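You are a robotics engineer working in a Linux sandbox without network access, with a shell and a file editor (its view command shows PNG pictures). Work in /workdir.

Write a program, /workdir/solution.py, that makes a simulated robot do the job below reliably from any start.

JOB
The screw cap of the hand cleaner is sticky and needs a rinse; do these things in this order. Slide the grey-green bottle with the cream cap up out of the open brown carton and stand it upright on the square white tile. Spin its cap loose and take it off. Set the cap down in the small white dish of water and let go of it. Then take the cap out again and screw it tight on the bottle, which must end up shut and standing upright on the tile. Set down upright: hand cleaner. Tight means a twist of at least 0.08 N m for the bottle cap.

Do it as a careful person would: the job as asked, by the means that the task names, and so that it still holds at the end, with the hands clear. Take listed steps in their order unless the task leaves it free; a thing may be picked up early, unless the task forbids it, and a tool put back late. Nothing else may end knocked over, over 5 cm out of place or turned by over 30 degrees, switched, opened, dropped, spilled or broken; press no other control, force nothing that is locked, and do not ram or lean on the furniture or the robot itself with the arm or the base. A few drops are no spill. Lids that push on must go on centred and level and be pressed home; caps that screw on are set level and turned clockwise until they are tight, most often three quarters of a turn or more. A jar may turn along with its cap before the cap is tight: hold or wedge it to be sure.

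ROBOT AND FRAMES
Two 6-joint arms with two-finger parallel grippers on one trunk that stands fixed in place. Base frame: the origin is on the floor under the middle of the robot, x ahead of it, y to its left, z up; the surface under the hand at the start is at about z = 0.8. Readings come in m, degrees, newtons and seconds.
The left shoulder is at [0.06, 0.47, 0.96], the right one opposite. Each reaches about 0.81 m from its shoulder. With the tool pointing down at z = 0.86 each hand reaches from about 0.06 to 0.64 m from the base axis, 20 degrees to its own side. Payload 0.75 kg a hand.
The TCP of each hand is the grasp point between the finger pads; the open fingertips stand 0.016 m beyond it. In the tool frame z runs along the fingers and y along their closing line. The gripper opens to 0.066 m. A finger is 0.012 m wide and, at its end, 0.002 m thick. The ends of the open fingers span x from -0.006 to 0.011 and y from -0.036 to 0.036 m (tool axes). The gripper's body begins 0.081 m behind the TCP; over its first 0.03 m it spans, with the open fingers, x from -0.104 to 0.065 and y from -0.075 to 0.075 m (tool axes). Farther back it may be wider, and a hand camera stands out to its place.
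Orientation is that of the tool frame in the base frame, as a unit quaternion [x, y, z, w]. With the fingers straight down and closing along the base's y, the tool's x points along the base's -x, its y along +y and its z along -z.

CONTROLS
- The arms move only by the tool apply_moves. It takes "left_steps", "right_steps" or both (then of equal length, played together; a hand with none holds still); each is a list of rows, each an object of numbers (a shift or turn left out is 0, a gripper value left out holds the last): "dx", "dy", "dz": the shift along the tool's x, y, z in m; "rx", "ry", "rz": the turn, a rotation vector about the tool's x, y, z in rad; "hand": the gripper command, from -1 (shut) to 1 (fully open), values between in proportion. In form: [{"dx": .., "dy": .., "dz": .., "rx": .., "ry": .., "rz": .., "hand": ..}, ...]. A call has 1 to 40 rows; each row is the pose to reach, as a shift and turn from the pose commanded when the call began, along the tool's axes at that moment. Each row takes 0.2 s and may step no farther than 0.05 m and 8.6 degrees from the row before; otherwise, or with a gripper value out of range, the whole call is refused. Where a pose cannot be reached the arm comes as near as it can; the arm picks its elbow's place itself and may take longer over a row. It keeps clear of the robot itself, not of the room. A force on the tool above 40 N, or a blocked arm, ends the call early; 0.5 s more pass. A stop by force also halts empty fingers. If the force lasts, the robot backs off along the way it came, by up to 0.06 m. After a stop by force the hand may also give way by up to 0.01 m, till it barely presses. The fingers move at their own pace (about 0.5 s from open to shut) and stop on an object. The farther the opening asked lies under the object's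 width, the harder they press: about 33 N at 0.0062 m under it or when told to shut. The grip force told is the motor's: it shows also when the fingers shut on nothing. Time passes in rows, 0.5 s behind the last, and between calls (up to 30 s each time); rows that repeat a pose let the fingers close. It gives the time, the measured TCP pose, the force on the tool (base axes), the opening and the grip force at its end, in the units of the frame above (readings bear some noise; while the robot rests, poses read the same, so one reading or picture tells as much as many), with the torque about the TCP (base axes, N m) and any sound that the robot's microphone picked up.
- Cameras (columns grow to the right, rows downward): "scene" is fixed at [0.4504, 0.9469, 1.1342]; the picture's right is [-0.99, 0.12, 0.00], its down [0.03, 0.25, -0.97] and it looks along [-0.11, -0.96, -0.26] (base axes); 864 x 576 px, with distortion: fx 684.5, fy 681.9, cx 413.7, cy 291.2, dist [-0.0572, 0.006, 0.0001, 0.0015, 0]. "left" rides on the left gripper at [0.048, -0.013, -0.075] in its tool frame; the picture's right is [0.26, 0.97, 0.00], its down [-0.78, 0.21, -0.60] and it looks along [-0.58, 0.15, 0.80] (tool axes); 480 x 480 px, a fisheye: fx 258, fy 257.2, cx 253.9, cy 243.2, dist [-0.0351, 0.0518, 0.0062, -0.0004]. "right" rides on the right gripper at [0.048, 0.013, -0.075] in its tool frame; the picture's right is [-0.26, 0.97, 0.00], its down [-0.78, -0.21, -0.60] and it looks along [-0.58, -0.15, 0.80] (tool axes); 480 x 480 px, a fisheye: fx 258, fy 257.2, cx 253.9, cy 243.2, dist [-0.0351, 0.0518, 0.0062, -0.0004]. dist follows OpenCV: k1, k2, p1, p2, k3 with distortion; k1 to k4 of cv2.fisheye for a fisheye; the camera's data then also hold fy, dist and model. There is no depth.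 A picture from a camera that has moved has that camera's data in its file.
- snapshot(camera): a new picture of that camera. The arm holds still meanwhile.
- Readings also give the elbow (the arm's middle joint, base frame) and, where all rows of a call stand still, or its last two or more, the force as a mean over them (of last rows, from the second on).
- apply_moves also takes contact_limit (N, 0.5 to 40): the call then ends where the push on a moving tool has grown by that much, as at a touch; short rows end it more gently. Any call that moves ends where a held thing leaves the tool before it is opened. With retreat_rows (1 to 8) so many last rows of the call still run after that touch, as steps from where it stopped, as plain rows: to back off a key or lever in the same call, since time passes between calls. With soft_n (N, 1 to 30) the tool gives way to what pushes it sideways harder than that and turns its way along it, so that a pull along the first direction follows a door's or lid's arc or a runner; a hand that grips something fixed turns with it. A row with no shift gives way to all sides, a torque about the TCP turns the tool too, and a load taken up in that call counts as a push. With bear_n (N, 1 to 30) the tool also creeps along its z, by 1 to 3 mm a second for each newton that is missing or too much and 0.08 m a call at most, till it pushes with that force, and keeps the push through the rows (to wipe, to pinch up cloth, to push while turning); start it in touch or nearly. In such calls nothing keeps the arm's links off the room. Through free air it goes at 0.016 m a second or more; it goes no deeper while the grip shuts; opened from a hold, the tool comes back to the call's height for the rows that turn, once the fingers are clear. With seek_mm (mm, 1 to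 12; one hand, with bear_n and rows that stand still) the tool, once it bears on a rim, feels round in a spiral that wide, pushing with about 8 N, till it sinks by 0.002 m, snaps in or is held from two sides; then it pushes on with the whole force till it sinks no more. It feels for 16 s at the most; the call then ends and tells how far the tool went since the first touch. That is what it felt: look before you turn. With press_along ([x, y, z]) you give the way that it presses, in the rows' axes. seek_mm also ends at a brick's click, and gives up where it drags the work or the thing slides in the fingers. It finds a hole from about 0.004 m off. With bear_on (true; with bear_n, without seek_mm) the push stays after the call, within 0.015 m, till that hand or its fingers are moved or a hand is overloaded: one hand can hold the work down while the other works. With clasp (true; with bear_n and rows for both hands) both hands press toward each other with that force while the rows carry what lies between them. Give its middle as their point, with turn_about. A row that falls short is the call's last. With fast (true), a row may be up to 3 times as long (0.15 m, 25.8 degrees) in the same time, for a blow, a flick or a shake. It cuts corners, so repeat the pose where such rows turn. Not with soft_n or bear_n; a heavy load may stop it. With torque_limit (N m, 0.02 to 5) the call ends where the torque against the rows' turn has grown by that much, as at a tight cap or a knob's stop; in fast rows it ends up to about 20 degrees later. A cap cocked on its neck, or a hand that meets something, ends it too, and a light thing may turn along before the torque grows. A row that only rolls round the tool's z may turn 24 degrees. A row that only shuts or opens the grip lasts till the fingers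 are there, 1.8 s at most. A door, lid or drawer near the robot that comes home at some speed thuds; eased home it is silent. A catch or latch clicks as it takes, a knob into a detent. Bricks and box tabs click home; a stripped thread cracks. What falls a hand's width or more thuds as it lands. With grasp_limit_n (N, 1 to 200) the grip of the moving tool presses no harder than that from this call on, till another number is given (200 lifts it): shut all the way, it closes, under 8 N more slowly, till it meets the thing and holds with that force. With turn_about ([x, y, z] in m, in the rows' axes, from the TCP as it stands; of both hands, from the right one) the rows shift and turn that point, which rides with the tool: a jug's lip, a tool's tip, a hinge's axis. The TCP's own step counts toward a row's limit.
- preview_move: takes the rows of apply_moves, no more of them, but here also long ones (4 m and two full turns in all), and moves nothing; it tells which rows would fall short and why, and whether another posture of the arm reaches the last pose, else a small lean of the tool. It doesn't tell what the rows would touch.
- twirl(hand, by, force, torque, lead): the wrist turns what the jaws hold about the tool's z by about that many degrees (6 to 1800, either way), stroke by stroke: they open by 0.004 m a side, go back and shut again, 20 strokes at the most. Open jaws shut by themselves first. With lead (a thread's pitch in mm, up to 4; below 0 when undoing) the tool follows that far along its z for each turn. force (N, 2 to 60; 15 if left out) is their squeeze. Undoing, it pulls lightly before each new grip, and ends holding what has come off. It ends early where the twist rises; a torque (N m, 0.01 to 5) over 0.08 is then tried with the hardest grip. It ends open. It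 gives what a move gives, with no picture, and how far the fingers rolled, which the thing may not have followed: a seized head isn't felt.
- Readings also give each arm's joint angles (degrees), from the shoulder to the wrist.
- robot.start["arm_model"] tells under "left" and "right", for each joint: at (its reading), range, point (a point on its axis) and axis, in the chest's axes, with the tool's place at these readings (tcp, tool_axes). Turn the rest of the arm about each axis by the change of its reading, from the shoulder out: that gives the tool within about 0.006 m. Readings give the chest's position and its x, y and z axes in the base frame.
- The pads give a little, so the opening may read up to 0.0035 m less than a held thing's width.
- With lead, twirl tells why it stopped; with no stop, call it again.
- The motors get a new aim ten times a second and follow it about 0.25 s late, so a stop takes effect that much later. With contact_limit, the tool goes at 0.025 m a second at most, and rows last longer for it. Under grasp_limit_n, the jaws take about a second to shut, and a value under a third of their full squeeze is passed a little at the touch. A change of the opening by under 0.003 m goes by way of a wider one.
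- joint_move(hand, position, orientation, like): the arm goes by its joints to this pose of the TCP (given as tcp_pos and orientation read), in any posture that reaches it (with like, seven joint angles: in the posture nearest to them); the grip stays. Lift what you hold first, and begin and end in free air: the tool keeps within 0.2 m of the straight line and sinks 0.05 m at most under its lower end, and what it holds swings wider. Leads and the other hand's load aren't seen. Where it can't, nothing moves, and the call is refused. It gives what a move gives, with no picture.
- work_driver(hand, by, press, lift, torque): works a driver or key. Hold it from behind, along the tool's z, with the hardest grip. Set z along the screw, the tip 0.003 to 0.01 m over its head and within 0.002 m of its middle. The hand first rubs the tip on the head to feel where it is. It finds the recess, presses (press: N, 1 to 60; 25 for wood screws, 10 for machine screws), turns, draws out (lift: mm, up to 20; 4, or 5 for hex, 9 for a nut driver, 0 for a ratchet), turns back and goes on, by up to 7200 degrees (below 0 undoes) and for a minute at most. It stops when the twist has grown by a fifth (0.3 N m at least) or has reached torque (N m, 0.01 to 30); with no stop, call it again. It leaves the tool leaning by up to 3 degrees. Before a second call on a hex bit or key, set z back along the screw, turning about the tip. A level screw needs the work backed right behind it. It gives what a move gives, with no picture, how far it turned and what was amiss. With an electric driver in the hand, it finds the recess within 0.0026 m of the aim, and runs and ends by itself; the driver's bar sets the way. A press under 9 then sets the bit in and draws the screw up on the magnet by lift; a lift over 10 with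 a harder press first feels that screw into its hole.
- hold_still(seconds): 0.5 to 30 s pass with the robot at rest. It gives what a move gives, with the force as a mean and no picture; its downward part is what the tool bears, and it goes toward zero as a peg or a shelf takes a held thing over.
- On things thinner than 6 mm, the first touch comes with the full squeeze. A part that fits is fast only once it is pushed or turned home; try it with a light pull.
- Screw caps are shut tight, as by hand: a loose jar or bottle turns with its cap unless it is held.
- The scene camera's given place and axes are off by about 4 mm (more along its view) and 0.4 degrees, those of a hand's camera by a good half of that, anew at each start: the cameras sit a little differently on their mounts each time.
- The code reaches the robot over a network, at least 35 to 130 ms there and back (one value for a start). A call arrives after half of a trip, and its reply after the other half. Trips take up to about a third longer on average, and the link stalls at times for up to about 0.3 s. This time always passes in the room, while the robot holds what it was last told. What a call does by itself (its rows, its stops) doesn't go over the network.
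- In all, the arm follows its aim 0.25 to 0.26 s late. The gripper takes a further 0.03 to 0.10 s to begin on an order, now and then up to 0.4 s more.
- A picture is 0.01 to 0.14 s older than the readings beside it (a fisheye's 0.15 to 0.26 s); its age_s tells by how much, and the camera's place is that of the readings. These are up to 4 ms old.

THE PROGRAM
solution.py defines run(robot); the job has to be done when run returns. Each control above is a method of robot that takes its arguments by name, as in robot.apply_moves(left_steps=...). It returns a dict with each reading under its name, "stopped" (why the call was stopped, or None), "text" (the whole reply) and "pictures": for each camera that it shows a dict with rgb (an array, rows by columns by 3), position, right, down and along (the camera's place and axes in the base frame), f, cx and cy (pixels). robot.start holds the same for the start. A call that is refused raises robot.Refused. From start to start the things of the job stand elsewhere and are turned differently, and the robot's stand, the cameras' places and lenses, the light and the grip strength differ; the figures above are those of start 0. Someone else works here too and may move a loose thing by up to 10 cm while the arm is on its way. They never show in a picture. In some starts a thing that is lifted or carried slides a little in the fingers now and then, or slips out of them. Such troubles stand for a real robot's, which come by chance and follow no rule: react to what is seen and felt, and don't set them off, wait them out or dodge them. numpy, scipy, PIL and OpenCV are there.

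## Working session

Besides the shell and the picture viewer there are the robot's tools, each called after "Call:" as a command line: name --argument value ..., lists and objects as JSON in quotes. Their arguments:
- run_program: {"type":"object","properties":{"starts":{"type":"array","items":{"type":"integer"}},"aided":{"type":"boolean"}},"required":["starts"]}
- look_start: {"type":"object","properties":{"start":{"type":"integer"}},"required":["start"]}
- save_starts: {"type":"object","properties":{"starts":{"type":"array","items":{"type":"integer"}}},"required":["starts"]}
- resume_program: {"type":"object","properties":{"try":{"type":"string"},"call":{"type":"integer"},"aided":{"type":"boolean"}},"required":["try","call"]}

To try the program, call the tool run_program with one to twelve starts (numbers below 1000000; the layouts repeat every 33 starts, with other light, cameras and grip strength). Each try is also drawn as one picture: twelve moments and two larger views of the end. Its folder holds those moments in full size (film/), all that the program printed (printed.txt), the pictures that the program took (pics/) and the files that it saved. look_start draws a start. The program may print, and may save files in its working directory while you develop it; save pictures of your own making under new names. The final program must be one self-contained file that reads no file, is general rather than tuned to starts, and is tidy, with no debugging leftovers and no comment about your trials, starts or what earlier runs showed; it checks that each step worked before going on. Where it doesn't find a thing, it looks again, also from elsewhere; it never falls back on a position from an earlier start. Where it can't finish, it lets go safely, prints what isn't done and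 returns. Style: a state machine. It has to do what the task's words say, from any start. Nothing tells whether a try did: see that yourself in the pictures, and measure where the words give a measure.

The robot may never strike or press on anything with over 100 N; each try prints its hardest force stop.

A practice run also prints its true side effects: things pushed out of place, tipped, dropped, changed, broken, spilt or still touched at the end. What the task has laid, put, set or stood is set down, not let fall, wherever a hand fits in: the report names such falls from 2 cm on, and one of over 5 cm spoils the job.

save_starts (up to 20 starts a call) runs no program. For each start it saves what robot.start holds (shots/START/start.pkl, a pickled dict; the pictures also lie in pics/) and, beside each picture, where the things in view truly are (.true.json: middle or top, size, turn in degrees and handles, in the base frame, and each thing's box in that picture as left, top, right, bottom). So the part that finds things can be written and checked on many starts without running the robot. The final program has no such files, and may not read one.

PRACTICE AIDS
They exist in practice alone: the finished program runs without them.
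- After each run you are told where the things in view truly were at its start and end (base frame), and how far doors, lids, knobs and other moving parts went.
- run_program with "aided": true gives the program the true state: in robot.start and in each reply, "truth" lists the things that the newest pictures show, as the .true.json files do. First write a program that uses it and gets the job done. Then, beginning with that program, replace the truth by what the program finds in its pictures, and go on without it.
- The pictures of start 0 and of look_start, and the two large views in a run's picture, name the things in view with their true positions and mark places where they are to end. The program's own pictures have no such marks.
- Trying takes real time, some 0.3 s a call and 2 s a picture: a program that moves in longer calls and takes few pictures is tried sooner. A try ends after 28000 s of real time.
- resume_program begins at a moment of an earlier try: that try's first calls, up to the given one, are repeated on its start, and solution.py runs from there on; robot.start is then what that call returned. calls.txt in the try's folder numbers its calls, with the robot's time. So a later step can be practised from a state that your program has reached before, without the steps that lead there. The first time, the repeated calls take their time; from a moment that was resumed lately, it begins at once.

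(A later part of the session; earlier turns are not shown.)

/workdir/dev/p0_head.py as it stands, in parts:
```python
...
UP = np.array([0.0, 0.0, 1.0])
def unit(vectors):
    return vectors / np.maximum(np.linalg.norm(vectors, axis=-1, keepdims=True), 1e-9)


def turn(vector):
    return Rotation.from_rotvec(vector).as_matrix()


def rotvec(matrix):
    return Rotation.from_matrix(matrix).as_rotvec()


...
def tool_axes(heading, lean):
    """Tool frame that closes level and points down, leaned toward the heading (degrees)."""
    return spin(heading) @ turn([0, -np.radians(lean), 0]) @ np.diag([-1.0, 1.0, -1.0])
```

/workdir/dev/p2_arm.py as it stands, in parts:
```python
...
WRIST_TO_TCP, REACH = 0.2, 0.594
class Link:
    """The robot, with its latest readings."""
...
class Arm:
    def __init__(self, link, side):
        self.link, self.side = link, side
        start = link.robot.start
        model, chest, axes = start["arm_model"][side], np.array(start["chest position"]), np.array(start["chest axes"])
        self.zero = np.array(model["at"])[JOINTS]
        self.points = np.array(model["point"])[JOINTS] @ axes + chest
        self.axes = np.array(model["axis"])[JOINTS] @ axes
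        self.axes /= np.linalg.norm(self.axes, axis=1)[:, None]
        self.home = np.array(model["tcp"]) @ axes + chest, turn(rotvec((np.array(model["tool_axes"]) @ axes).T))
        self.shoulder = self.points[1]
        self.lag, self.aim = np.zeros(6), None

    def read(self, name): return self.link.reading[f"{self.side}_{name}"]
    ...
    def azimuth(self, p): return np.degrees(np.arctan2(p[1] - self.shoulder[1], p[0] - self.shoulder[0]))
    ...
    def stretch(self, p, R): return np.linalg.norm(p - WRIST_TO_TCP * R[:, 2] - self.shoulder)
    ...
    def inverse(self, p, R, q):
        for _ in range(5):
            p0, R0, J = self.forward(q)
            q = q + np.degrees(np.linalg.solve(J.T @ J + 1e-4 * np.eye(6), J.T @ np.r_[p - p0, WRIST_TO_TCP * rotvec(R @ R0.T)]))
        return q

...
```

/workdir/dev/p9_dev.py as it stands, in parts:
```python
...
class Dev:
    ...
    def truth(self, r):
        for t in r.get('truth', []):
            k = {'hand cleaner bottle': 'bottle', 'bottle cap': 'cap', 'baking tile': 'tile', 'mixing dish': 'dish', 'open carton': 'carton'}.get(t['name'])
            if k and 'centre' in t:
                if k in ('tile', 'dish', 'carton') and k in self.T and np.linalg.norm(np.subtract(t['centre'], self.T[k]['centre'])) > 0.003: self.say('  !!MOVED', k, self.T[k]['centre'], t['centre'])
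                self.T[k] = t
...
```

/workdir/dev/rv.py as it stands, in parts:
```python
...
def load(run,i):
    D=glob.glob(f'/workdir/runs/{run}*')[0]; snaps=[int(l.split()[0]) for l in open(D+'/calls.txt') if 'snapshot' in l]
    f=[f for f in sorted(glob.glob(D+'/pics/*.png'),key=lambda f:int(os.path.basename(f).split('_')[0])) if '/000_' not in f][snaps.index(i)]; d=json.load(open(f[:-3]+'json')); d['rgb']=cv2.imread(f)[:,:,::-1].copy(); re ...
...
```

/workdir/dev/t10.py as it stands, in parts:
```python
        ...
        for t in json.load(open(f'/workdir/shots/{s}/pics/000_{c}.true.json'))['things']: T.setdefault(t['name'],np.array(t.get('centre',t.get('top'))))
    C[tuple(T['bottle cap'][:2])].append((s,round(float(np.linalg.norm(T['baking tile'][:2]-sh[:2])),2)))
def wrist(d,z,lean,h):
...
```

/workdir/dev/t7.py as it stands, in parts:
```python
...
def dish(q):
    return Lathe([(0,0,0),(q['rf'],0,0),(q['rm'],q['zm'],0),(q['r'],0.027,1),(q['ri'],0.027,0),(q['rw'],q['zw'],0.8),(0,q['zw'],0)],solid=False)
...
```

```bash
cd /workdir/dev && cat p3_job.py; cat rv.py; cat util.py; ls /workdir/runs /workdir/dev
```

```text
TABLE, TILE_TOP, CAP_IN_CARTON, CAP_ON_TILE, CAP_OVER_DISH_FOOT = 0.8, 0.806, 0.936, 0.938, 0.0115
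WORK_AREA = (0.28, -0.28), (0.7, 0.56)
SIDE_LEAN, SIDE_GRASP = 68, np.array([0.0045, 0.0, 0.006])
TOP_GRASP = np.array([0.0008, 0.0, 0.012])
OPEN, AJAR, NARROW, SHUT = 1.0, 0.15, 0.0, -1.0
SWEEP = 72
GRIPPER = np.array([(x, y, z) for xs, ys, zs in (((-0.027, 0, 0.027), (-0.05, 0.05), (-0.05,)),
                                                 ((-0.02, 0.02), (-0.075, -0.05, -0.025, 0.025, 0.05, 0.075), (-0.07, -0.095)),
                                                 ((0.04, 0.063), (-0.025, 0.0), (-0.07, -0.092)),
                                                 ((-0.06, -0.08, -0.1, -0.122), (-0.025, 0.025), (-0.09, -0.13)))
                    for x in xs for y in ys for z in zs])


class Lost(Exception):
    """A thing is not where the step needs it."""


class Job:
    """The state machine: each state is a method that returns the next one."""

    def __init__(self, robot):
        self.link = Link(robot)
        self.arm, self.watcher = Arm(self.link, "left"), Arm(self.link, "right")
        self.mount = np.zeros(3)
        self.level = np.eye(3)

    # Seeing

    def view(self, arm=None):
        arm = arm or self.arm
        picture = Picture(self.link.snapshot(arm.side), self.mount if arm is self.arm else np.zeros(3))
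        for side in (1, -1):
            picture.hide((FINGER + [0, arm.read("width") / 2, 0]) * [1, side, 1] @ arm.rot.T + arm.pos)
        return picture

    def calibrate(self):
        """Finds how the hand camera sits on its mount from where the fingers show in its picture."""
        picture, edges = Picture(self.link.snapshot("left")), FINGER_EDGES + [0, self.arm.read("width") / 2, 0]
        fingers = Wire(np.vstack([edges, edges * [1, -1, 1]]), 0.0015)
        pos, _, score = locate(picture, fingers, self.arm.pos, self.arm.rot, 0.0025, 0.05, 0.05, 900)
        if score > 0.6:
            self.mount = picture.axes @ (self.arm.pos - pos)
        say('mount', self.mount * 1000, score)  #dev

    def track(self, picture, shape, pos, rot, shift, tilt, least=0.45):
        pos, rot, score = locate(picture, shape, pos, rot, shift, tilt, draws=600 if shift < 0.005 else 3000)
        DEV.fit(picture, shape, pos, rot, score)  #dev
        say('  see', DEV.fits[-1][1], score, 'at', pos * 1000, 'tilt', np.degrees(rotvec(align(UP, rot[:, 2])))[:2], 'in hand', self.in_hand(pos) * 1000, DEV.state())  #dev
        if score < least:
            raise Lost
        return pos, rot

    def scan(self, picture, shape, height, least):
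        fits = search(picture, shape, (*WORK_AREA[0], height), (*WORK_AREA[1], height), 45 * (shape is TILE))
        if fits: DEV.fit(picture, shape, *fits[0]); say('  scan', DEV.fits[-1][1], np.array([f[2] * 10 for f in fits]), fits[0][0] * 1000, {k: t['centre'] for k, t in DEV.T.items() if k in ('tile', 'dish', 'cap')})  #dev
        return fits[0][:2] if fits and fits[0][2] > least else None

    def in_hand(self, point):
        return self.arm.rot.T @ (point - self.arm.pos)

    def holding(self):
        return 0.018 < self.arm.read("width") < 0.028

    @property
    def up(self):
        return self.level[:, 2]

    def over(self, cap, roll=0.0):
        """The most upright tool frame that reaches a grasp from above at this place."""
        for lean in range(40):
            frame = self.level @ tool_axes(self.arm.azimuth(cap) + SWEEP / 2, lean)
            if self.arm.stretch(cap - frame @ TOP_GRASP, frame) < REACH:
                break
        return self.level @ tool_axes(self.arm.azimuth(cap) + roll, lean)

    def see_parts(self, shift=0.003):
        """Finds the cap and the bottle under it apart from one another."""
        picture = self.view()
        self.cap, rot = self.track(picture, CAP, self.cap, self.level, shift, 0.3, 0.35)
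        picture.hide(CAP_HULL @ rot.T + self.cap)
        self.bottle, _ = self.track(picture, BODY, self.bottle, self.level, shift, 0.3, 0.35)
        say('  gap', (self.cap - self.bottle) @ self.level * 1000)  #dev
        return (self.cap - self.bottle) @ self.level

    # States

    def survey(self):
        arm, watcher = self.arm, self.watcher
        watcher.travel(np.array([0.28, -0.18, 1.15]), tool_axes(58, 35), step=0.03)
        arm.travel(np.array([0.36, 0.24, 1.12]), tool_axes(-12, 18), step=0.03, grip=OPEN)
        self.calibrate()
        picture = self.view()
        self.tile = self.scan(picture, TILE, TILE_TOP, 0.7)
        self.dish = self.scan(picture, DISH, TABLE, 0.6)[0]
        self.watched = self.scan(self.view(watcher), TILE, TILE_TOP, 0.6)
        self.bottle = self.scan(Picture(self.link.snapshot("scene")), BOTTLE, CAP_IN_CARTON, 0.45)[0]
        return self.pick_bottle

    def pick_bottle(self):
        arm, rot = self.arm, np.eye(3)
        self.bottle[2] = CAP_IN_CARTON
        for back, rise, shift, tilt in ((0.13, 0.02, 0.02, 3), (0.05, 0.005, 0.008, 2), (0.015, 0, 0.005, 1), (0, 0, 0.004, 1), (0, 0, 0.004, 1), (0, 0, 0.004, 1)):
            frame = self.level @ arm.frame(self.bottle, SIDE_LEAN)
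            goal = self.bottle - frame @ (SIDE_GRASP + [0, 0, back]) + rise * UP
            arm.travel(goal, frame)
            arm.settle(goal, frame, tries=1 if back else 3)
            self.bottle, rot = self.track(self.view(), BOTTLE, self.bottle, rot, shift, tilt)
            self.level = align(UP, rot[:, 2])
            if not back and np.linalg.norm((self.in_hand(self.bottle) - SIDE_GRASP) * [1, 0.5, 0.7]) < 0.002:
                break
        self.standing_height = self.bottle[2] + CAP_ON_TILE - CAP_IN_CARTON
        self.held = self.in_hand(self.bottle) * [1, 0, 1]
        arm.grip(SHUT)
        start, frame = arm.pos, arm.rot
        for rise in (0.03, 0.112):
            arm.move(start + rise * self.up, frame, step=0.012)
            say('lift', arm.read('width'), (arm.pos - start) * 1000)  #dev
            if not self.holding():
                raise Lost
        return self.stand_bottle

    def stand_bottle(self):
        arm, rot = self.arm, self.level
        self.bottle, rot = self.track(self.view(), BOTTLE, arm.pos + arm.rot @ self.held, rot, 0.004, 2)
        self.held = self.in_hand(self.bottle)
        outward = (self.tile[0] - arm.shoulder) * [1, 1, 0]
        spot = self.tile[0] - unit(outward) * np.clip(np.linalg.norm(outward) - 0.52, 0, 0.028)
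        spot[2] = self.standing_height
        frame = spin(arm.azimuth(spot) - arm.azimuth(self.bottle)) @ align(rot[:, 2], self.up) @ arm.rot
        for rise in (0.11, 0.03, 0.008, 0.0, -0.006, -0.012):
            before = arm.pos[2]
            arm.move(spot - frame @ self.held + rise * UP, frame, step=0.015)
            if rise == 0.03: self.scan(self.view(self.watcher), TILE, TILE_TOP, 0.6)  #dev
            self.view(); say('down', rise, (arm.pos + arm.rot @ self.held - spot) * 1000, np.array(arm.read('wrist_force')), DEV.state())  #dev
            if not self.holding():
                raise Lost
            if rise < 0 and before - arm.pos[2] < 0.003:
                break
        self.bottle = arm.pos + arm.rot @ self.held
        arm.grip(OPEN)
        arm.move(arm.pos - 0.06 * arm.rot[:, 2] + 0.03 * UP, arm.rot)
        return self.face_bottle

    def face_bottle(self):
        arm, rot = self.arm, np.eye(3)
        self.level = np.eye(3)
        for rise, shift, tilt in ((0.06, 0.015, 3), (0.03, 0.006, 2), (0.015, 0.004, 1)):
            frame = self.over(self.bottle + rise * self.up)
            goal = self.bottle + rise * self.up - frame @ TOP_GRASP
            arm.travel(goal, frame)
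            arm.settle(goal, frame, tries=1)
            picture = self.view()
            self.bottle, rot = self.track(picture, BOTTLE, self.bottle, rot, shift, tilt)
            self.level = align(UP, rot[:, 2])
            if rise == 0.06: t = self.scan(picture, TILE, TILE_TOP, 0.4); t and say('on tile', (self.bottle - 0.132 * self.up - t[0]) @ t[1] * 1000, np.degrees(rotvec(align(UP, t[1][:, 2]))))  #dev
        self.cap = self.bottle.copy()
        return self.unscrew

    def centre_on_cap(self, frame, grip):
        for _ in range(5):
            self.arm.settle(self.cap - frame @ TOP_GRASP, frame, tries=3, swing=8, grip=grip)
            self.see_parts()
            if np.linalg.norm((self.in_hand(self.cap) - TOP_GRASP) * [1, 0.7, 0.6]) < 0.0014:
                return

    def stroke(self, way, push):
        """Grips the cap, presses, twists and lets go; gives the twist that was left at the end."""
        arm = self.arm
        arm.anchor()
        start, frame = arm.pos, arm.rot
        centre = start + frame @ TOP_GRASP

        def at(degrees):
            swing = spin(way * degrees, self.up)
            return centre + swing @ (start - centre), swing @ frame

        arm.play([(*at(0), 0, push, SHUT)] * 3 + [(*at(0), share, push, SHUT) for share in (0.25, 0.5, 0.75, 1, 1, 1)])
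        say('pressed', push, np.array(arm.read('wrist_force')), (arm.pos - start) * 1000, arm.read('width'))  #dev
        stopped = self.link.reading["stopped"] or arm.play([(*at(min(a, SWEEP)), 1, push, SHUT) for a in range(8, SWEEP + 25, 8)])["stopped"]
        twist = way * float(arm.rot[:, 2] @ arm.read("ft_torque"))
        say('twisted', twist, np.array(arm.read('wrist_force')), (arm.pos - start) * 1000, arm.read('width'))  #dev
        if stopped:
            arm.lag[:] = 0
            arm.move(start, arm.rot)
            arm.grip(AJAR)
            return 0.0
        arm.play([(*at(SWEEP), share, push, SHUT) for share in (0.66, 0.33, 0)] + [(*at(SWEEP), 0, push, AJAR)] * 3)
        return twist

    def unscrew(self):
        arm, free, push = self.arm, 0, 10
        for _ in range(14):
            self.centre_on_cap(self.over(self.bottle + 0.004 * UP, -SWEEP / 2), AJAR)
            if self.stroke(1, 4 if free else push) < 0.1:
                free += SWEEP
            else:
                free, push = 0, min(push + 3, 19)
            if free >= 430:
                break
        frame = self.over(self.bottle + 0.016 * UP)
        self.centre_on_cap(frame, AJAR)
        self.held = self.in_hand(self.cap) * [1, 0, 1]
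        arm.grip(SHUT)
        self.grasp_frame = arm.rot
        arm.move(arm.pos + 0.014 * self.up, arm.rot, step=0.005)
        self.cap = arm.pos + arm.rot @ self.held
        if self.see_parts(0.006)[2] < 0.008:
            raise Lost
        self.held = self.in_hand(self.cap)
        frame = self.over(self.bottle + 0.05 * UP)
        arm.move(self.bottle + 0.05 * UP - frame @ self.held, frame)
        return self.find_dish

    def find_dish(self):
        arm = self.arm
        outward = unit((self.dish - arm.shoulder) * [1, 1, 0])
        self.porch = np.r_[(self.dish - 0.09 * outward)[:2], self.bottle[2] + 0.06]
        arm.travel(self.porch, arm.frame(self.dish, 30))
        picture = self.view()
        picture.hide(CAP_HULL * 1.2 @ arm.rot.T + arm.pos + arm.rot @ self.held)
        self.dish, rot = self.scan(picture, DISH, TABLE, 0.5)
        red, green, blue = np.moveaxis(picture.rgb + 10, -1, 0)
        blueness, light = np.log(blue / red), green > np.percentile(green, 60)
        walls = cv2.morphologyEx(np.uint8(blueness > np.median(blueness[light & (green < 245)]) + 0.3) * picture.free, cv2.MORPH_OPEN, np.ones((7, 7)))
        walls = picture.ground(np.argwhere(walls[::3, ::3])[:, ::-1] * 3.0, self.dish, rot[:, 2]) - self.dish
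        distance = np.linalg.norm(walls, axis=1)
        walls = walls[(distance > 0.045) & (distance < 0.25), :2]
        lean = angle_between(-self.grasp_frame[:, 2], self.up)
        self.dish_level = spin(arm.azimuth(self.dish) - arm.azimuth(self.bottle)) @ self.level @ spin(arm.azimuth(self.bottle) - arm.azimuth(self.dish))

        def room(roll):
            body = (GRIPPER - self.held) @ tool_axes(arm.azimuth(self.dish) + roll, lean).T
            gaps = np.linalg.norm(body[:, :2] + (self.dish - self.bottle)[:2], axis=1) - 0.035
            return min(0.035, gaps.min(), np.linalg.norm(body[:, None, :2] - walls, axis=2).min(initial=1)) - 3e-5 * abs(roll)

        roll = max(range(-150, 151, 5), key=room)
        self.dish_frame = self.dish_level @ tool_axes(arm.azimuth(self.dish) + roll, lean)
        say('room', roll, room(roll) * 1000, len(walls), len(walls) and walls[np.linalg.norm(walls, axis=1).argmin()] * 1000, 'carton' in DEV.T and (np.add(DEV.T['carton']['centre'][:2], [0.07, 0.445]) - DEV.T['dish']['centre'][:2]) * 1000)  #dev
        self.porch = np.r_[(self.dish - 0.09 * outward)[:2], self.porch[2]]
        arm.travel(self.porch, self.dish_frame)
        return self.dip_cap

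    def dip_cap(self):
        arm, frame, up = self.arm, self.dish_frame, self.dish_level[:, 2]
        for rise, shift in ((0.15, 0.012), (0.07, 0.008), (0.03, 0.004), (0.008, 0.004)):
            goal = self.dish + (CAP_OVER_DISH_FOOT + rise) * up - frame @ self.held
            arm.move(goal, frame)
            arm.settle(goal, frame, tol=0.0015, tries=2)
            picture = self.view()
            picture.hide(CAP_HULL @ self.dish_level.T + arm.pos + arm.rot @ self.held)
            self.dish, _ = self.track(picture, DISH, self.dish, self.dish_level, shift, 0.7, 0.35)
        arm.move(self.dish + (CAP_OVER_DISH_FOOT - 0.001) * up - frame @ self.held, frame, step=0.004)
        self.cap = arm.pos + arm.rot @ self.held
        self.view(); say('dipped', (self.cap - self.dish) * 1000, DEV.state())  #dev
        arm.grip(NARROW)
        arm.move(arm.pos + 0.04 * up, frame, step=0.01)
        return self.fetch_cap

    def fetch_cap(self):
        arm, frame, up = self.arm, self.dish_frame, self.dish_level[:, 2]
        self.cap, _ = self.track(self.view(), CAP, self.cap, self.dish_level, 0.005, 0.5, 0.35)
        for rise in (0.015, 0, 0, 0):
            arm.settle(self.cap + rise * up - frame @ TOP_GRASP, frame, tries=3)
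            self.cap, _ = self.track(self.view(), CAP, self.cap, self.dish_level, 0.003, 0.5, 0.35)
            if not rise and np.linalg.norm((self.in_hand(self.cap) - TOP_GRASP) * [1, 0.5, 0.6]) < 0.0014:
                break
        self.held = self.in_hand(self.cap) * [1, 0, 1]
        arm.grip(SHUT)
        arm.move(arm.pos + 0.04 * up, frame, step=0.01)
        if not self.holding():
            raise Lost
        arm.move(arm.pos + (self.porch[2] - arm.pos[2]) * up, frame)
        arm.move(self.porch, frame)
        return self.seat_cap

    def seat_cap(self):
        arm = self.arm
        frame = self.over(self.bottle + 0.05 * UP)
        arm.travel(self.bottle + 0.05 * UP - frame @ self.held, frame)
        frame = self.over(self.bottle + 0.016 * UP)
        for rise, shift in [(0.03, 0.01), (0.016, 0.005)] + [(0.013, 0.003)] * 8:
            arm.settle(self.bottle + rise * self.up - frame @ self.held, frame, tol=0.0006, tries=3)
            self.cap = arm.pos + arm.rot @ self.held
            picture = self.view()
            self.cap, rot = self.track(picture, CAP, self.cap, arm.rot @ frame.T @ self.level, 0.002, 0.5, 0.35)
            self.held = self.in_hand(self.cap)
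            picture.hide(CAP_HULL @ rot.T + self.cap)
            self.bottle, _ = self.track(picture, BODY, self.bottle, self.level, shift, 0.3, 0.35)
            gap = (self.cap - self.bottle) @ self.level
            say('  gap', gap * 1000)  #dev
            if rise < 0.015 and np.hypot(*gap[:2]) < 0.0009:
                break
        arm.move(arm.pos + (0.002 - gap[2]) * self.up, arm.rot, step=0.003)
        self.cap = arm.pos + arm.rot @ self.held
        self.see_parts()
        return self.tighten

    def tighten(self):
        tight = 0
        for count in range(12):
            if count:
                self.centre_on_cap(self.over(self.bottle + 0.004 * UP, SWEEP / 2), AJAR)
            tight = tight + 1 if self.stroke(-1, 5 if count < 4 else 12) > 0.13 and count >= 4 else 0
            if tight == 2:
                break
        self.arm.grip(OPEN)
        frame = self.over(self.bottle + 0.04 * UP)
        self.arm.move(self.bottle + 0.04 * self.up - frame @ TOP_GRASP, frame)
        self.see_parts()
        return None


def run(robot):
    job = Job(robot)
    DEV.truth(robot.start)  #dev
    state = job.survey
    try:
        while state:
            say('==', state.__name__, job.link.reading['time'])  #dev
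            state = state()
        print("done")
    except Exception:
        say(traceback.format_exc()); print('failed in', state.__name__); job.link.snapshot('scene')  #dev
    DEV.save()  #dev
import sys,os
from util import *
src=''.join(open(f'/workdir/dev/{f}').read() for f in ('p0_head.py','p1_vision.py')); exec(src)
def load(run,i):
    D=glob.glob(f'/workdir/runs/{run}*')[0]; snaps=[int(l.split()[0]) for l in open(D+'/calls.txt') if 'snapshot' in l]
    f=[f for f in sorted(glob.glob(D+'/pics/*.png'),key=lambda f:int(os.path.basename(f).split('_')[0])) if '/000_' not in f][snaps.index(i)]; d=json.load(open(f[:-3]+'json')); d['rgb']=cv2.imread(f)[:,:,::-1].copy(); return d
def draw(pic,items,label='',zoom=1.3,W=480):
    uv=[pic.project(sh.outline((pic.eye-p)@R)[0]@R.T+p) for sh,p,R in items]
    if uv and zoom: a=np.vstack(uv); c=(a.min(0)+a.max(0))/2; size=int(max(np.ptp(a,axis=0).max()*zoom,140))
    else: c=np.array(pic.free.shape[::-1])/2; size=pic.free.shape[1]
    S=W/size; M=np.array([[S,0,W/2-S*c[0]],[0,S,W/2-S*c[1]]]); rgb=pic.data['rgb'].copy(); rgb[...,2]=np.where(pic.free==0,np.minimum(255,rgb[...,2].astype(int)+30),rgb[...,2])
    im=cv2.warpAffine(rgb,M,(W,W),flags=cv2.INTER_CUBIC)
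    for u,col in zip(uv,[(255,0,0),(0,255,255),(255,0,255),(0,0,255)]):
        for q in u@M[:,:2].T+M[:,2]: cv2.circle(im,(int(round(q[0])),int(round(q[1]))),1,col,-1)
    cv2.putText(im,label,(5,20),0,0.6,(0,255,0),2); return im
def restore(run,n,fits):
    pic=Picture(load(run,n)); F=[f for f in fits if f[0]==n]
    if F: pic.eye=F[0][2]; pic.free=np.unpackbits(F[0][4]).reshape(pic.free.shape)
    return pic,F
if __name__=='__main__':
    ims=[]
    for a in sys.argv[1:]:
        if '_' in a: run=a; log,fits=pickle.load(open(glob.glob(f'/workdir/runs/{run}*')[0]+'/log.pkl','rb')); continue
        n=int(a.rstrip('w')); pic,F=restore(run,n,fits)
        ims.append(draw(pic,[(globals()[f[1]],f[5],f[6]) for f in F if f[1]],f'{n} '+' '.join(f'{f[7]:.2f}' for f in F),0 if a[-1]=='w' else 1.3))
    grid(ims,4,'/workdir/v/a.jpg')
import pickle,glob,json,numpy as np,cv2
from scipy.spatial.transform import Rotation as Rot
def project(pic,P):
    P=np.asarray(P,float); A=np.array([pic['right'],pic['down'],pic['along']]); c=(P-pic['position'])@A.T
    x,y,z=c[...,0],c[...,1],c[...,2]; k=pic['dist']
    if pic['model']=='fisheye':
        r=np.hypot(x,y); t=np.arctan2(r,z); t2=t*t; td=t*(1+t2*(k[0]+t2*(k[1]+t2*(k[2]+t2*k[3])))); s=td/np.maximum(r,1e-9); u,v=x*s,y*s
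    else:
        a,b=x/z,y/z; r2=a*a+b*b; g=1+r2*(k[0]+r2*(k[1]+r2*k[4])); u=a*g+2*k[2]*a*b+k[3]*(r2+2*a*a); v=b*g+k[2]*(r2+2*b*b)+2*k[3]*a*b
    return np.stack([u*pic['f']+pic['cx'],v*pic['fy']+pic['cy']],-1)
def tile_outline(t,n=20,z=0.806):
    a=np.radians(t['yaw']); R=np.array([[np.cos(a),-np.sin(a)],[np.sin(a),np.cos(a)]]); s=np.linspace(-1,1,n); o=np.ones(n)
    q=np.vstack([np.c_[s,-o],np.c_[o,s],np.c_[-s,o],np.c_[-o,-s]])*0.075
    return np.c_[q@R.T+t['centre'][:2],np.full(len(q),z)]
def circle(c,r,z,n=40):
    a=np.linspace(0,2*np.pi,n); return np.c_[c[0]+r*np.cos(a),c[1]+r*np.sin(a),np.full(n,z)]
def dots(im,uv,col=(255,0,0),s=1):
    for u,v in uv:
        if np.isfinite(u) and abs(u)<5e3 and abs(v)<5e3: cv2.circle(im,(int(round((u+.5)*s-.5)),int(round((v+.5)*s-.5))),1,col,-1)
def grid(ims,n,path,w=None):
    ims=[cv2.resize(i,(w,int(w*i.shape[0]/i.shape[1])),interpolation=cv2.INTER_AREA) if w else i for i in ims]
    H=max(i.shape[0] for i in ims); W=max(i.shape[1] for i in ims)
    ims=[np.pad(i,((0,H-i.shape[0]),(0,W-i.shape[1]),(0,0))) for i in ims]
    while len(ims)%n: ims.append(np.zeros_like(ims[0]))
    cv2.imwrite(path,np.vstack([np.hstack(ims[i:i+n]) for i in range(0,len(ims),n)])[:,:,::-1],[cv2.IMWRITE_JPEG_QUALITY,90])
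def thing(rep,name):
    for t in rep['truth']:
        if t['name']==name and 'centre' in t: return t
def lastrun(k=1): return sorted(glob.glob('/workdir/runs/*'))[-k]
/workdir/dev:
a2.py
a3.py
a4.py
arm.py
base.py
build.sh
common.py
e1.py
e2.py
e3.py
e4.py
e5.py
e6.py
e7.py
feas.py
kin.py
p0_head.py
p1_vision.py
p2_arm.py
p3_job.py
p9_dev.py
rv.py
shapes.py
t1.py
t10.py
t2.py
t3.py
t4.py
t5.py
t6.py
t7.py
t8.py
t9.py
util.py
v1.py
v2.py
v3.py
v4.py
v5.py
v6.py
vision.py
vt.py

/workdir/runs:
003_start1
004_start1
005_start1
006_start30
007_start1
008_start1
009_start1
010_start1
011_start1
012_start30
013_start10
013_start30
014_start10
014_start30
```

View /workdir/start0/pics/000_scene.png

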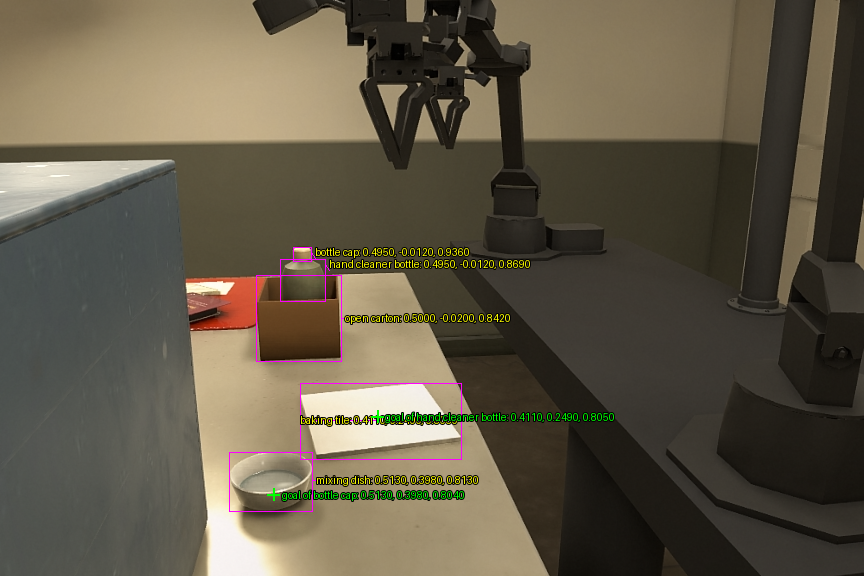

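```bash
cd /workdir/runs; cut -c1-220 014_start30/out.txt | head -150; ls 014_start30 014_start30/film
```

```text
[0] == survey 0.0
[3] mount [ 3.4 -0.4  1.2] 0.88
[4]   scan TILE [9.8 5.1 4.6 4.3 4.  3.9] [445.7 112.8 806.1] {'cap': [0.545, -0.062, 0.936], 'tile': [0.457, 0.126, 0.803], 'dish': [0.553, 0.417, 0.813]}
[4]   scan DISH [8.2 5.5 5.5 4.7 4.4 4.3] [541.4 398.2 797.9] {'cap': [0.545, -0.062, 0.936], 'tile': [0.457, 0.126, 0.803], 'dish': [0.553, 0.417, 0.813]}
[5]   scan TILE [8.4 6.4 5.9 4.8 4.5 4.1] [439.4 123.6 798.7] {'cap': [0.545, -0.062, 0.936], 'tile': [0.457, 0.126, 0.803], 'dish': [0.553, 0.417, 0.813]}
[6]   scan BOTTLE [7.1 7.  6.9 2.3 2.  2. ] [538.1 -61.9 939.8] {'cap': [0.545, -0.062, 0.936], 'tile': [0.457, 0.126, 0.803], 'dish': [0.553, 0.417, 0.813]}
[6] == pick_bottle 6.3
[9]   see BOTTLE 0.66 at [549.1 -57.9 937.8] tilt [-0.2  0.4] in hand [  3.8  -2.8 167.5] B[545 -62 869] y66 t0 C[545 -62 936] y66 t0
[12]   see BOTTLE 0.76 at [551.7 -54.3 938.9] tilt [-0.9 -0.3] in hand [ 8.3  4.5 55.1] B[545 -62 869] y66 t0 C[545 -62 936] y66 t0
[15]   see BOTTLE 0.79 at [551.5 -54.1 938.1] tilt [-0.7  0. ] in hand [ 5.2  0.3 20.2] B[545 -62 869] y66 t0 C[545 -62 936] y66 t0
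[19]   see BOTTLE 0.73 at [551.8 -54.2 938.2] tilt [-0.6  0. ] in hand [4.2 0.2 6.2] B[545 -62 869] y66 t0 C[545 -62 936] y66 t0
[21] lift 0.02 [-1.3  0.3 16.8]
[22] lift 0.02 [ -0.6   2.7 109.5]
[22] == stand_bottle 32.5
[23]   see BOTTLE 0.59 at [ 551.1  -51.6 1047.4] tilt [-1.  -0.9] in hand [4.7 0.7 6.3] B[548 -58 978] y66 t1 C[ 547  -57 1045] y66 t1
[25] down 0.11 [ -0.3   3.  120.9] [ 12.9 -12.1  -3.4] B[439 113 992] y68 t2 C[ 437  114 1059] y68 t2
[27]   scan TILE [7.  4.8 4.8 4.7 4.4 4.1] [528.1 -64.2 824.1] {'cap': [0.435, 0.11, 0.979], 'tile': [0.457, 0.126, 0.803], 'dish': [0.553, 0.417, 0.813]}
[28] down 0.03 [ 0.   1.8 40.8] [0.7 0.4 4.4] B[434 110 911] y66 t1 C[435 110 978] y66 t1
[30] down 0.01 [0.1 0.2 8. ] [0.1 2.1 2.9] B[432 108 879] y65 t2 C[434 108 946] y65 t2
[32] down 0.0 [-0.2 -0.6  0.7] [0.8 2.  5.8] B[431 107 872] y65 t2 C[434 107 939] y65 t2
[34] down -0.01 [ 0.6 -1.8  0.6] [-2.  -0.3  8.9] B[432 106 872] y65 t2 C[435 106 939] y65 t2
[36] == face_bottle 47.4
[39]   see BOTTLE 0.88 at [426.9 103.  937. ] tilt [-1.8  1.6] in hand [  4.4 -18.5  73.8] B[429 106 871] y65 t0 C[429 106 938] y65 t0
[39]   scan TILE [6.3 6.3 5.5 5.3 3.8 3.7] [451.  117.  804.7] {'cap': [0.429, 0.106, 0.938], 'tile': [0.457, 0.126, 0.803], 'dish': [0.553, 0.417, 0.813]}
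[39] on tile [-28.8 -16.5   0.1] [-0.7  0.2  0. ]
[42]   see BOTTLE 0.84 at [428.  103.7 937.1] tilt [-1.9  1.6] in hand [ 1.5  0.9 43.5] B[429 106 871] y65 t0 C[429 106 938] y65 t0
[45]   see BOTTLE 0.84 at [428.5 104.7 937.1] tilt [-2.   1.6] in hand [ 0.5  2.3 25.2] B[429 106 871] y65 t0 C[429 106 938] y65 t0
[45] == unscrew 59.0
[49]   see CAP 0.79 at [429.1 104.2 937.5] tilt [-1.9  1.6] in hand [ 0.2  0.3 11.5] B[429 106 871] y65 t0 C[429 106 938] y65 t0
[49]   see BODY 0.77 at [429.2 104.3 937.4] tilt [-1.9  1.6] in hand [ 0.3  0.5 11.6] B[429 106 871] y65 t0 C[429 106 938] y65 t0
[49]   gap [-0.2 -0.1  0.1]
[50] pressed 10 [-4.6  4.6 15.8] [ 0.  -0.1 -0.5] 0.02
[51] twisted 0.08 [ 5.4 -4.1 20.8] [ 1.1  1.1 -0.6] 0.02
[56]   see CAP 0.78 at [429.4 104.1 938. ] tilt [-1.9  1.6] in hand [ 0.7  0.7 10.3] B[430 107 871] y66 t0 C[430 107 939] y135 t0
[56]   see BODY 0.77 at [429.5 104.3 937.4] tilt [-2.   1.6] in hand [ 0.9  0.9 10.8] B[430 107 871] y66 t0 C[430 107 939] y135 t0
[56]   gap [-0.2 -0.2  0.5]
[57] pressed 4 [-4.9  3.5  7.9] [ 0.2  0.5 -0.1] 0.02
[58] twisted 0.05 [-4.8  6.6  5. ] [1.3 1.8 0.4] 0.02
[63]   see CAP 0.79 at [428.9 104.7 938.5] tilt [-1.9  1.6] in hand [ 1.5 -0.6 12. ] B[429 107 871] y66 t0 C[429 107 939] y-153 t0
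[63]   see BODY 0.75 at [429.1 104.9 937.4] tilt [-2.   1.6] in hand [ 1.7 -0.4 13. ] B[429 107 871] y66 t0 C[429 107 939] y-153 t0
[63]   gap [-0.2 -0.2  1.1]
[64] pressed 4 [-1.9  0.7  9. ] [-0.1 -0.8 -0.3] 0.02
[65] twisted 0.03 [ 1.6  0.2 11.3] [2.2 1.4 0.1] 0.02
[68]   see CAP 0.82 at [429.2 104.5 939.1] tilt [-1.9  1.6] in hand [ 1.   1.  11.7] B[430 107 871] y67 t0 C[430 107 940] y-81 t0
[68]   see BODY 0.78 at [429.4 104.6 937.5] tilt [-2.   1.6] in hand [ 1.2  1.2 13.3] B[430 107 871] y67 t0 C[430 107 940] y-81 t0
[68]   gap [-0.2 -0.2  1.6]
[69] pressed 4 [ 2.7 -1.4 11.6] [ 0.  -0.2 -0.1] 0.02
[70] twisted 0.03 [-10.6  11.    4.5] [-0.1  2.   0.5] 0.02
[74]   see CAP 0.8 at [427.5 105.2 939.9] tilt [-1.9  1.6] in hand [ 2.  -0.8 11.7] B[428 108 871] y70 t0 C[428 108 940] y-10 t0
[74]   see BODY 0.77 at [427.6 105.3 937.7] tilt [-2.   1.6] in hand [ 2.2 -0.6 13.9] B[428 108 871] y70 t0 C[428 108 940] y-10 t0
[74]   gap [-0.2 -0.2  2.2]
[75] pressed 4 [-14.3  13.3   4.2] [ 0.3  0.5 -0.4] 0.02
[76] twisted 0.05 [ 8.9 -7.9 17.5] [2.9 2.7 0. ] 0.02
[81]   see CAP 0.8 at [428.7 105.4 940.4] tilt [-1.9  1.6] in hand [ 0.4  1.3 11. ] B[429 108 871] y70 t0 C[429 108 941] y63 t0
[81]   see BODY 0.78 at [428.8 105.5 937.4] tilt [-2.   1.6] in hand [ 0.5  1.5 13.9] B[429 108 871] y70 t0 C[429 108 941] y63 t0
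[81]   gap [-0.2 -0.1  2.9]
[82] pressed 4 [ 8.9 -9.8 15.8] [ 0.4  0.6 -0.2] 0.02
[83] twisted 0.02 [-5.8  7.7  5.5] [1.4 2.5 0.1] 0.02
[88]   see CAP 0.76 at [427.6 107.3 940.6] tilt [-2.   1.6] in hand [ 3.6  0.4 10.6] B[429 108 871] y71 t0 C[428 109 941] y135 t0
[88]   see BODY 0.81 at [428.  107.2 937.5] tilt [-2.   1.6] in hand [ 3.3  0.7 13.8] B[429 108 871] y71 t0 C[428 109 941] y135 t0
[88]   gap [-0.5  0.   3.1]
[90]   see CAP 0.74 at [427.6 107.  940.7] tilt [-2.   1.6] in hand [ 1.1  0.5 11.7] B[429 108 871] y71 t0 C[428 109 941] y135 t0
[90]   see BODY 0.79 at [428.1 106.8 937.6] tilt [-2.   1.6] in hand [ 0.6  0.8 14.8] B[429 108 871] y71 t0 C[428 109 941] y135 t0
[90]   gap [-0.5  0.1  3.1]
[93]   see CAP 0.6 at [427.8 107.7 956.6] tilt [-2.   1.6] in hand [ 1.5 -0.1 11.7] B[429 108 871] y71 t0 C[429 109 956] y136 t0
[93]   see BODY 0.83 at [427.4 106.2 937.7] tilt [-2.   1.6] in hand [ 0.7 -0.5 30.7] B[429 108 871] y71 t0 C[429 109 956] y136 t0
[93]   gap [-0.   0.9 19. ]
[94] == find_dish 144.4
[96]   scan DISH [9.  5.1 5.1 4.3 4.2 3.7] [551.6 412.9 803.1] {'cap': [0.456, 0.41, 0.989], 'tile': [0.457, 0.126, 0.803], 'dish': [0.553, 0.417, 0.813]}
[96] room -135 13.02 877 [67.5 15.7] [ 67. -42.]
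[98] == dip_cap 156.8
[101]   see DISH 0.82 at [554.4 407.2 797.7] tilt [-2.6 -0. ] in hand [  2.8   6.9 179.2] B[429 108 871] y71 t0 C[553 421 965] y39 t3
[104]   see DISH 0.77 at [553.4 411.6 797.2] tilt [-2.6  0. ] in hand [ 6.7 -2.8 92. ] B[429 108 871] y71 t0 C[554 411 877] y38 t3
[108]   see DISH 0.71 at [553.3 413.8 798.5] tilt [-2.6  0.3] in hand [ 2.4 -0.3 48.4] B[429 108 871] y71 t0 C[554 415 835] y38 t3
[110]   see DISH 0.59 at [553.9 414.9 799.3] tilt [-2.3 -0.2] in hand [ 2.8  0.  30.5] B[429 108 871] y71 t0 C[553 415 818] y37 t2
[112] dipped [-0.4  0.6 12.3] B[429 108 871] y71 t0 C[554 415 812] y37 t3
[114] == fetch_cap 174.6
[115]   see CAP 0.79 at [552.6 408.5 807.3] tilt [-2.6  0.1] in hand [-1.9  5.8 50.7] B[429 108 871] y71 t0 C[553 415 811] y37 t0
[119]   see CAP 0.64 at [550.9 409.2 805.2] tilt [-2.6  0. ] in hand [ 1.4 -1.1 27.8] B[429 108 871] y71 t0 C[553 415 811] y37 t0
[123]   !!MOVED dish [0.553, 0.417, 0.813] [0.556, 0.415, 0.814]
[123]   see CAP 0.64 at [553.8 404.7 805.1] tilt [-2.6  0.1] in hand [-1.2  2.9 17.1] B[429 108 871] y71 t0 C[557 411 812] y36 t3
[127]   see CAP 0.65 at [555.6 403.1 804.4] tilt [-2.6  0.1] in hand [-1.   2.8 16.9] B[429 108 871] y71 t0 C[558 409 812] y36 t2
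[129]   !! stopped in row 3 (left hand): the force on the tool passed its limit at 46 N (the readings are from after the stop); the commanded pose is now the measured one
[130]   !!MOVED dish [0.558, 0.413, 0.814] [0.561, 0.41, 0.814]
[130]   see CAP 0.63 at [558.7 399.7 804.2] tilt [-2.5  0.1] in hand [-1.9  3.4 17.7] B[429 108 871] y71 t0 C[562 406 812] y36 t2
[134] == seat_cap 197.7
[139]   see CAP 0.21 at [427.1 108.7 966.6] tilt [-2.2  1.7] in hand [ 0.6  0.7 18.4] B[429 108 871] y71 t0 C[425 113 976] y134 t1
[139] Traceback (most recent call last):
  File "solution.py", line 725, in run
    state = state()
  File "solution.py", line 690, in seat_cap
    self.cap, rot = self.track(picture, CAP, self.cap, arm.rot @ frame.T @ self.level, 0.002, 0.5, 0.35)
                    ~~~~~~~~~~^^^^^^^^^^^^^^^^^^^^^^^^^^^^^^^^^^^^^^^^^^^^^^^^^^^^^^^^^^^^^^^^^^^^^^^^^^
  File "solution.py", line 455, in track
    raise Lost
<run_path>.Lost

014_start30:
calls.txt
film
film.png
log.pkl
out.txt
pics
printed.txt
solution.py

014_start30/film:
00_0s.png
01_16s.png
02_32s.png
03_44s.png
04_61s.png
05_80s.png
06_101s.png
07_120s.png
08_144s.png
09_162s.png
10_190s.png
11_206s.png
```

```bash
cd /workdir/dev && cat > t11.py <<'EOF'
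import pickle,json,glob,numpy as np
exec(''.join(open(f'/workdir/dev/{f}').read() for f in ('p0_head.py','p1_vision.py','p2_arm.py')).replace('DEV.','#'))
np.set_printoptions(suppress=True,precision=1,linewidth=200)
G=np.array([0.005,0,0.009])
class R: pass
def truth(n):
    T={}
    for f in glob.glob(f'/workdir/shots/{n}/pics/*.true.json'):
        d=json.load(open(f)); d=d if isinstance(d,list) else d.get('things',d.get('truth'))
        for t in d:
            if 'centre' in t: T[t['name']]=t
    return T
import sys
h0,h1=float(sys.argv[1]),float(sys.argv[2])
for n in range(33):
    r=R(); r.start=pickle.load(open(f'/workdir/shots/{n}/start.pkl','rb')); arm=Arm(Link(r),'left'); T=truth(n)
    cap=np.array(T['bottle cap']['centre']); tile=np.array(T['baking tile']['centre']); dish=np.array(T['mixing dish']['centre'])
    out=(cap-arm.shoulder)*[1,1,0]; top=cap+0.105*UP-unit(out)*np.clip(np.linalg.norm(out)-0.7,0,0.008)
    for lean in range(30,75):
        F=tool_axes(arm.azimuth(cap)+h0,lean)
        if arm.stretch(top-F@G,F)<REACH: break
    o=(tile-arm.shoulder)*[1,1,0]; spot=tile-unit(o)*np.clip(np.linalg.norm(o)-0.52,0,0.028); spot[2]=0.938
    F2=tool_axes(arm.azimuth(spot)+h1,lean)
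    way=[(arm.pos,arm.rot),(np.array([0.36,0.24,1.12]),tool_axes(-12,18)),(cap-F@(G+[0,0,.13])+0.02*UP,F),(cap-F@G,F),(top-F@G,F),(spot+0.105*UP-F2@G,F2),(spot-F2@G,F2)]
    q=arm.joints; res=[]
    for (p0,R0),(p1,R1) in zip(way,way[1:]):
        Q=[]
        for f in np.linspace(0,1,30):
            q=arm.inverse(p0+f*(p1-p0),turn(f*rotvec(R1@R0.T))@R0,q); Q.append(q)
        Q=np.array(Q); res.append(f'[{np.abs(Q[:,4]).min():3.0f} r{Q[-1,3]:4.0f}]')
    print(n,f'{np.linalg.norm(out):.3f} {np.linalg.norm(o):.3f} lean',lean,f'{arm.stretch(top-F@G,F):.3f}',*res[1:],q,tile[:2]*1000,dish[:2]*1000)
print(r.start['arm_model']['left']['range'])
EOF
python t11.py 12 25
```

```text
0 0.650 0.415 lean 36 0.591 [ 58 r -12] [ 47 r -12] [ 47 r  -9] [ 52 r -25] [ 34 r -36] [ 41.5  -1.3 121.6 -36.1  34.2  59.9] [411. 249.] [513. 398.]
1 0.727 0.516 lean 55 0.592 [ 29 r -34] [ 27 r -27] [ 29 r -18] [ 34 r -54] [ 29 r -81] [ 56.6  13.4 112.6 -81.1  29.2 102.5] [421. 102.] [507. 289.]
2 0.727 0.494 lean 55 0.592 [ 29 r -34] [ 27 r -27] [ 29 r -18] [ 34 r -55] [ 30 r -84] [ 58.7  10.1 117.5 -83.6  29.5 105.9] [397. 109.] [458. 288.]
3 0.649 0.445 lean 36 0.591 [ 58 r -12] [ 47 r -12] [ 47 r  -9] [ 52 r -24] [ 35 r -35] [ 51.4   3.8 115.3 -34.6  34.8  57.6] [386. 167.] [435. 325.]
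4 0.727 0.582 lean 55 0.592 [ 29 r -34] [ 27 r -27] [ 29 r -18] [ 36 r -51] [ 29 r -75] [ 52.8  19.2 103.4 -75.5  29.1  95.4] [487.  75.] [460. 246.]
5 0.687 0.479 lean 46 0.591 [ 42 r -20] [ 36 r -19] [ 36 r -13] [ 42 r -37] [ 29 r -57] [ 59.2   7.8 115.  -57.3  29.5  79.6] [374. 108.] [543. 208.]
6 0.687 0.586 lean 46 0.591 [ 42 r -20] [ 36 r -18] [ 36 r -13] [ 46 r -33] [ 32 r -48] [ 44.3  20.5  95.8 -47.9  32.1  67.7] [534. 125.] [445. 316.]
7 0.687 0.504 lean 46 0.591 [ 42 r -20] [ 36 r -19] [ 36 r -13] [ 43 r -36] [ 30 r -55] [ 53.3  11.8 109.3 -54.6  29.9  76.1] [424. 121.] [422. 394.]
8 0.687 0.576 lean 46 0.591 [ 42 r -20] [ 36 r -18] [ 36 r -13] [ 45 r -34] [ 32 r -49] [ 46.1  18.8  98.6 -49.3  31.5  69.4] [516. 119.] [531. 298.]
9 0.687 0.478 lean 46 0.591 [ 42 r -20] [ 36 r -19] [ 36 r -13] [ 42 r -37] [ 29 r -57] [ 53.1   7.5 115.4 -57.4  29.5  79.8] [410. 145.] [405. 319.]
10 0.720 0.627 lean 53 0.591 [ 32 r -29] [ 30 r -24] [ 31 r -17] [ 40 r -42] [ 30 r -61] [ 40.5  26.5  90.  -61.3  30.4  79.5] [593. 140.] [571. 351.]
11 0.649 0.554 lean 36 0.591 [ 58 r -12] [ 47 r -12] [ 47 r  -9] [ 56 r -22] [ 39 r -30] [ 39.3  17.2  96.2 -29.6  38.8  50.5] [527. 173.] [417. 392.]
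12 0.727 0.534 lean 55 0.592 [ 29 r -34] [ 27 r -27] [ 29 r -18] [ 34 r -53] [ 29 r -81] [ 58.8  14.1 111.6 -80.5  29.2 101.7] [418.  74.] [439. 288.]
13 0.758 0.613 lean 65 0.594 [ 19 r -71] [ 18 r -43] [ 21 r -26] [ 28 r -73] [ 32 r-100] [ 53.3  24.9 101.2 -99.6  32.5 118.3] [512.  56.] [408. 232.]Traceback (most recent call last):
  File "/workdir/dev/t11.py", line 17, in <module>
    cap=np.array(T['bottle cap']['centre']); tile=np.array(T['baking tile']['centre']); dish=np.array(T['mixing dish']['centre'])
                                                                                                      ~^^^^^^^^^^^^^^^
KeyError: 'mixing dish'
```

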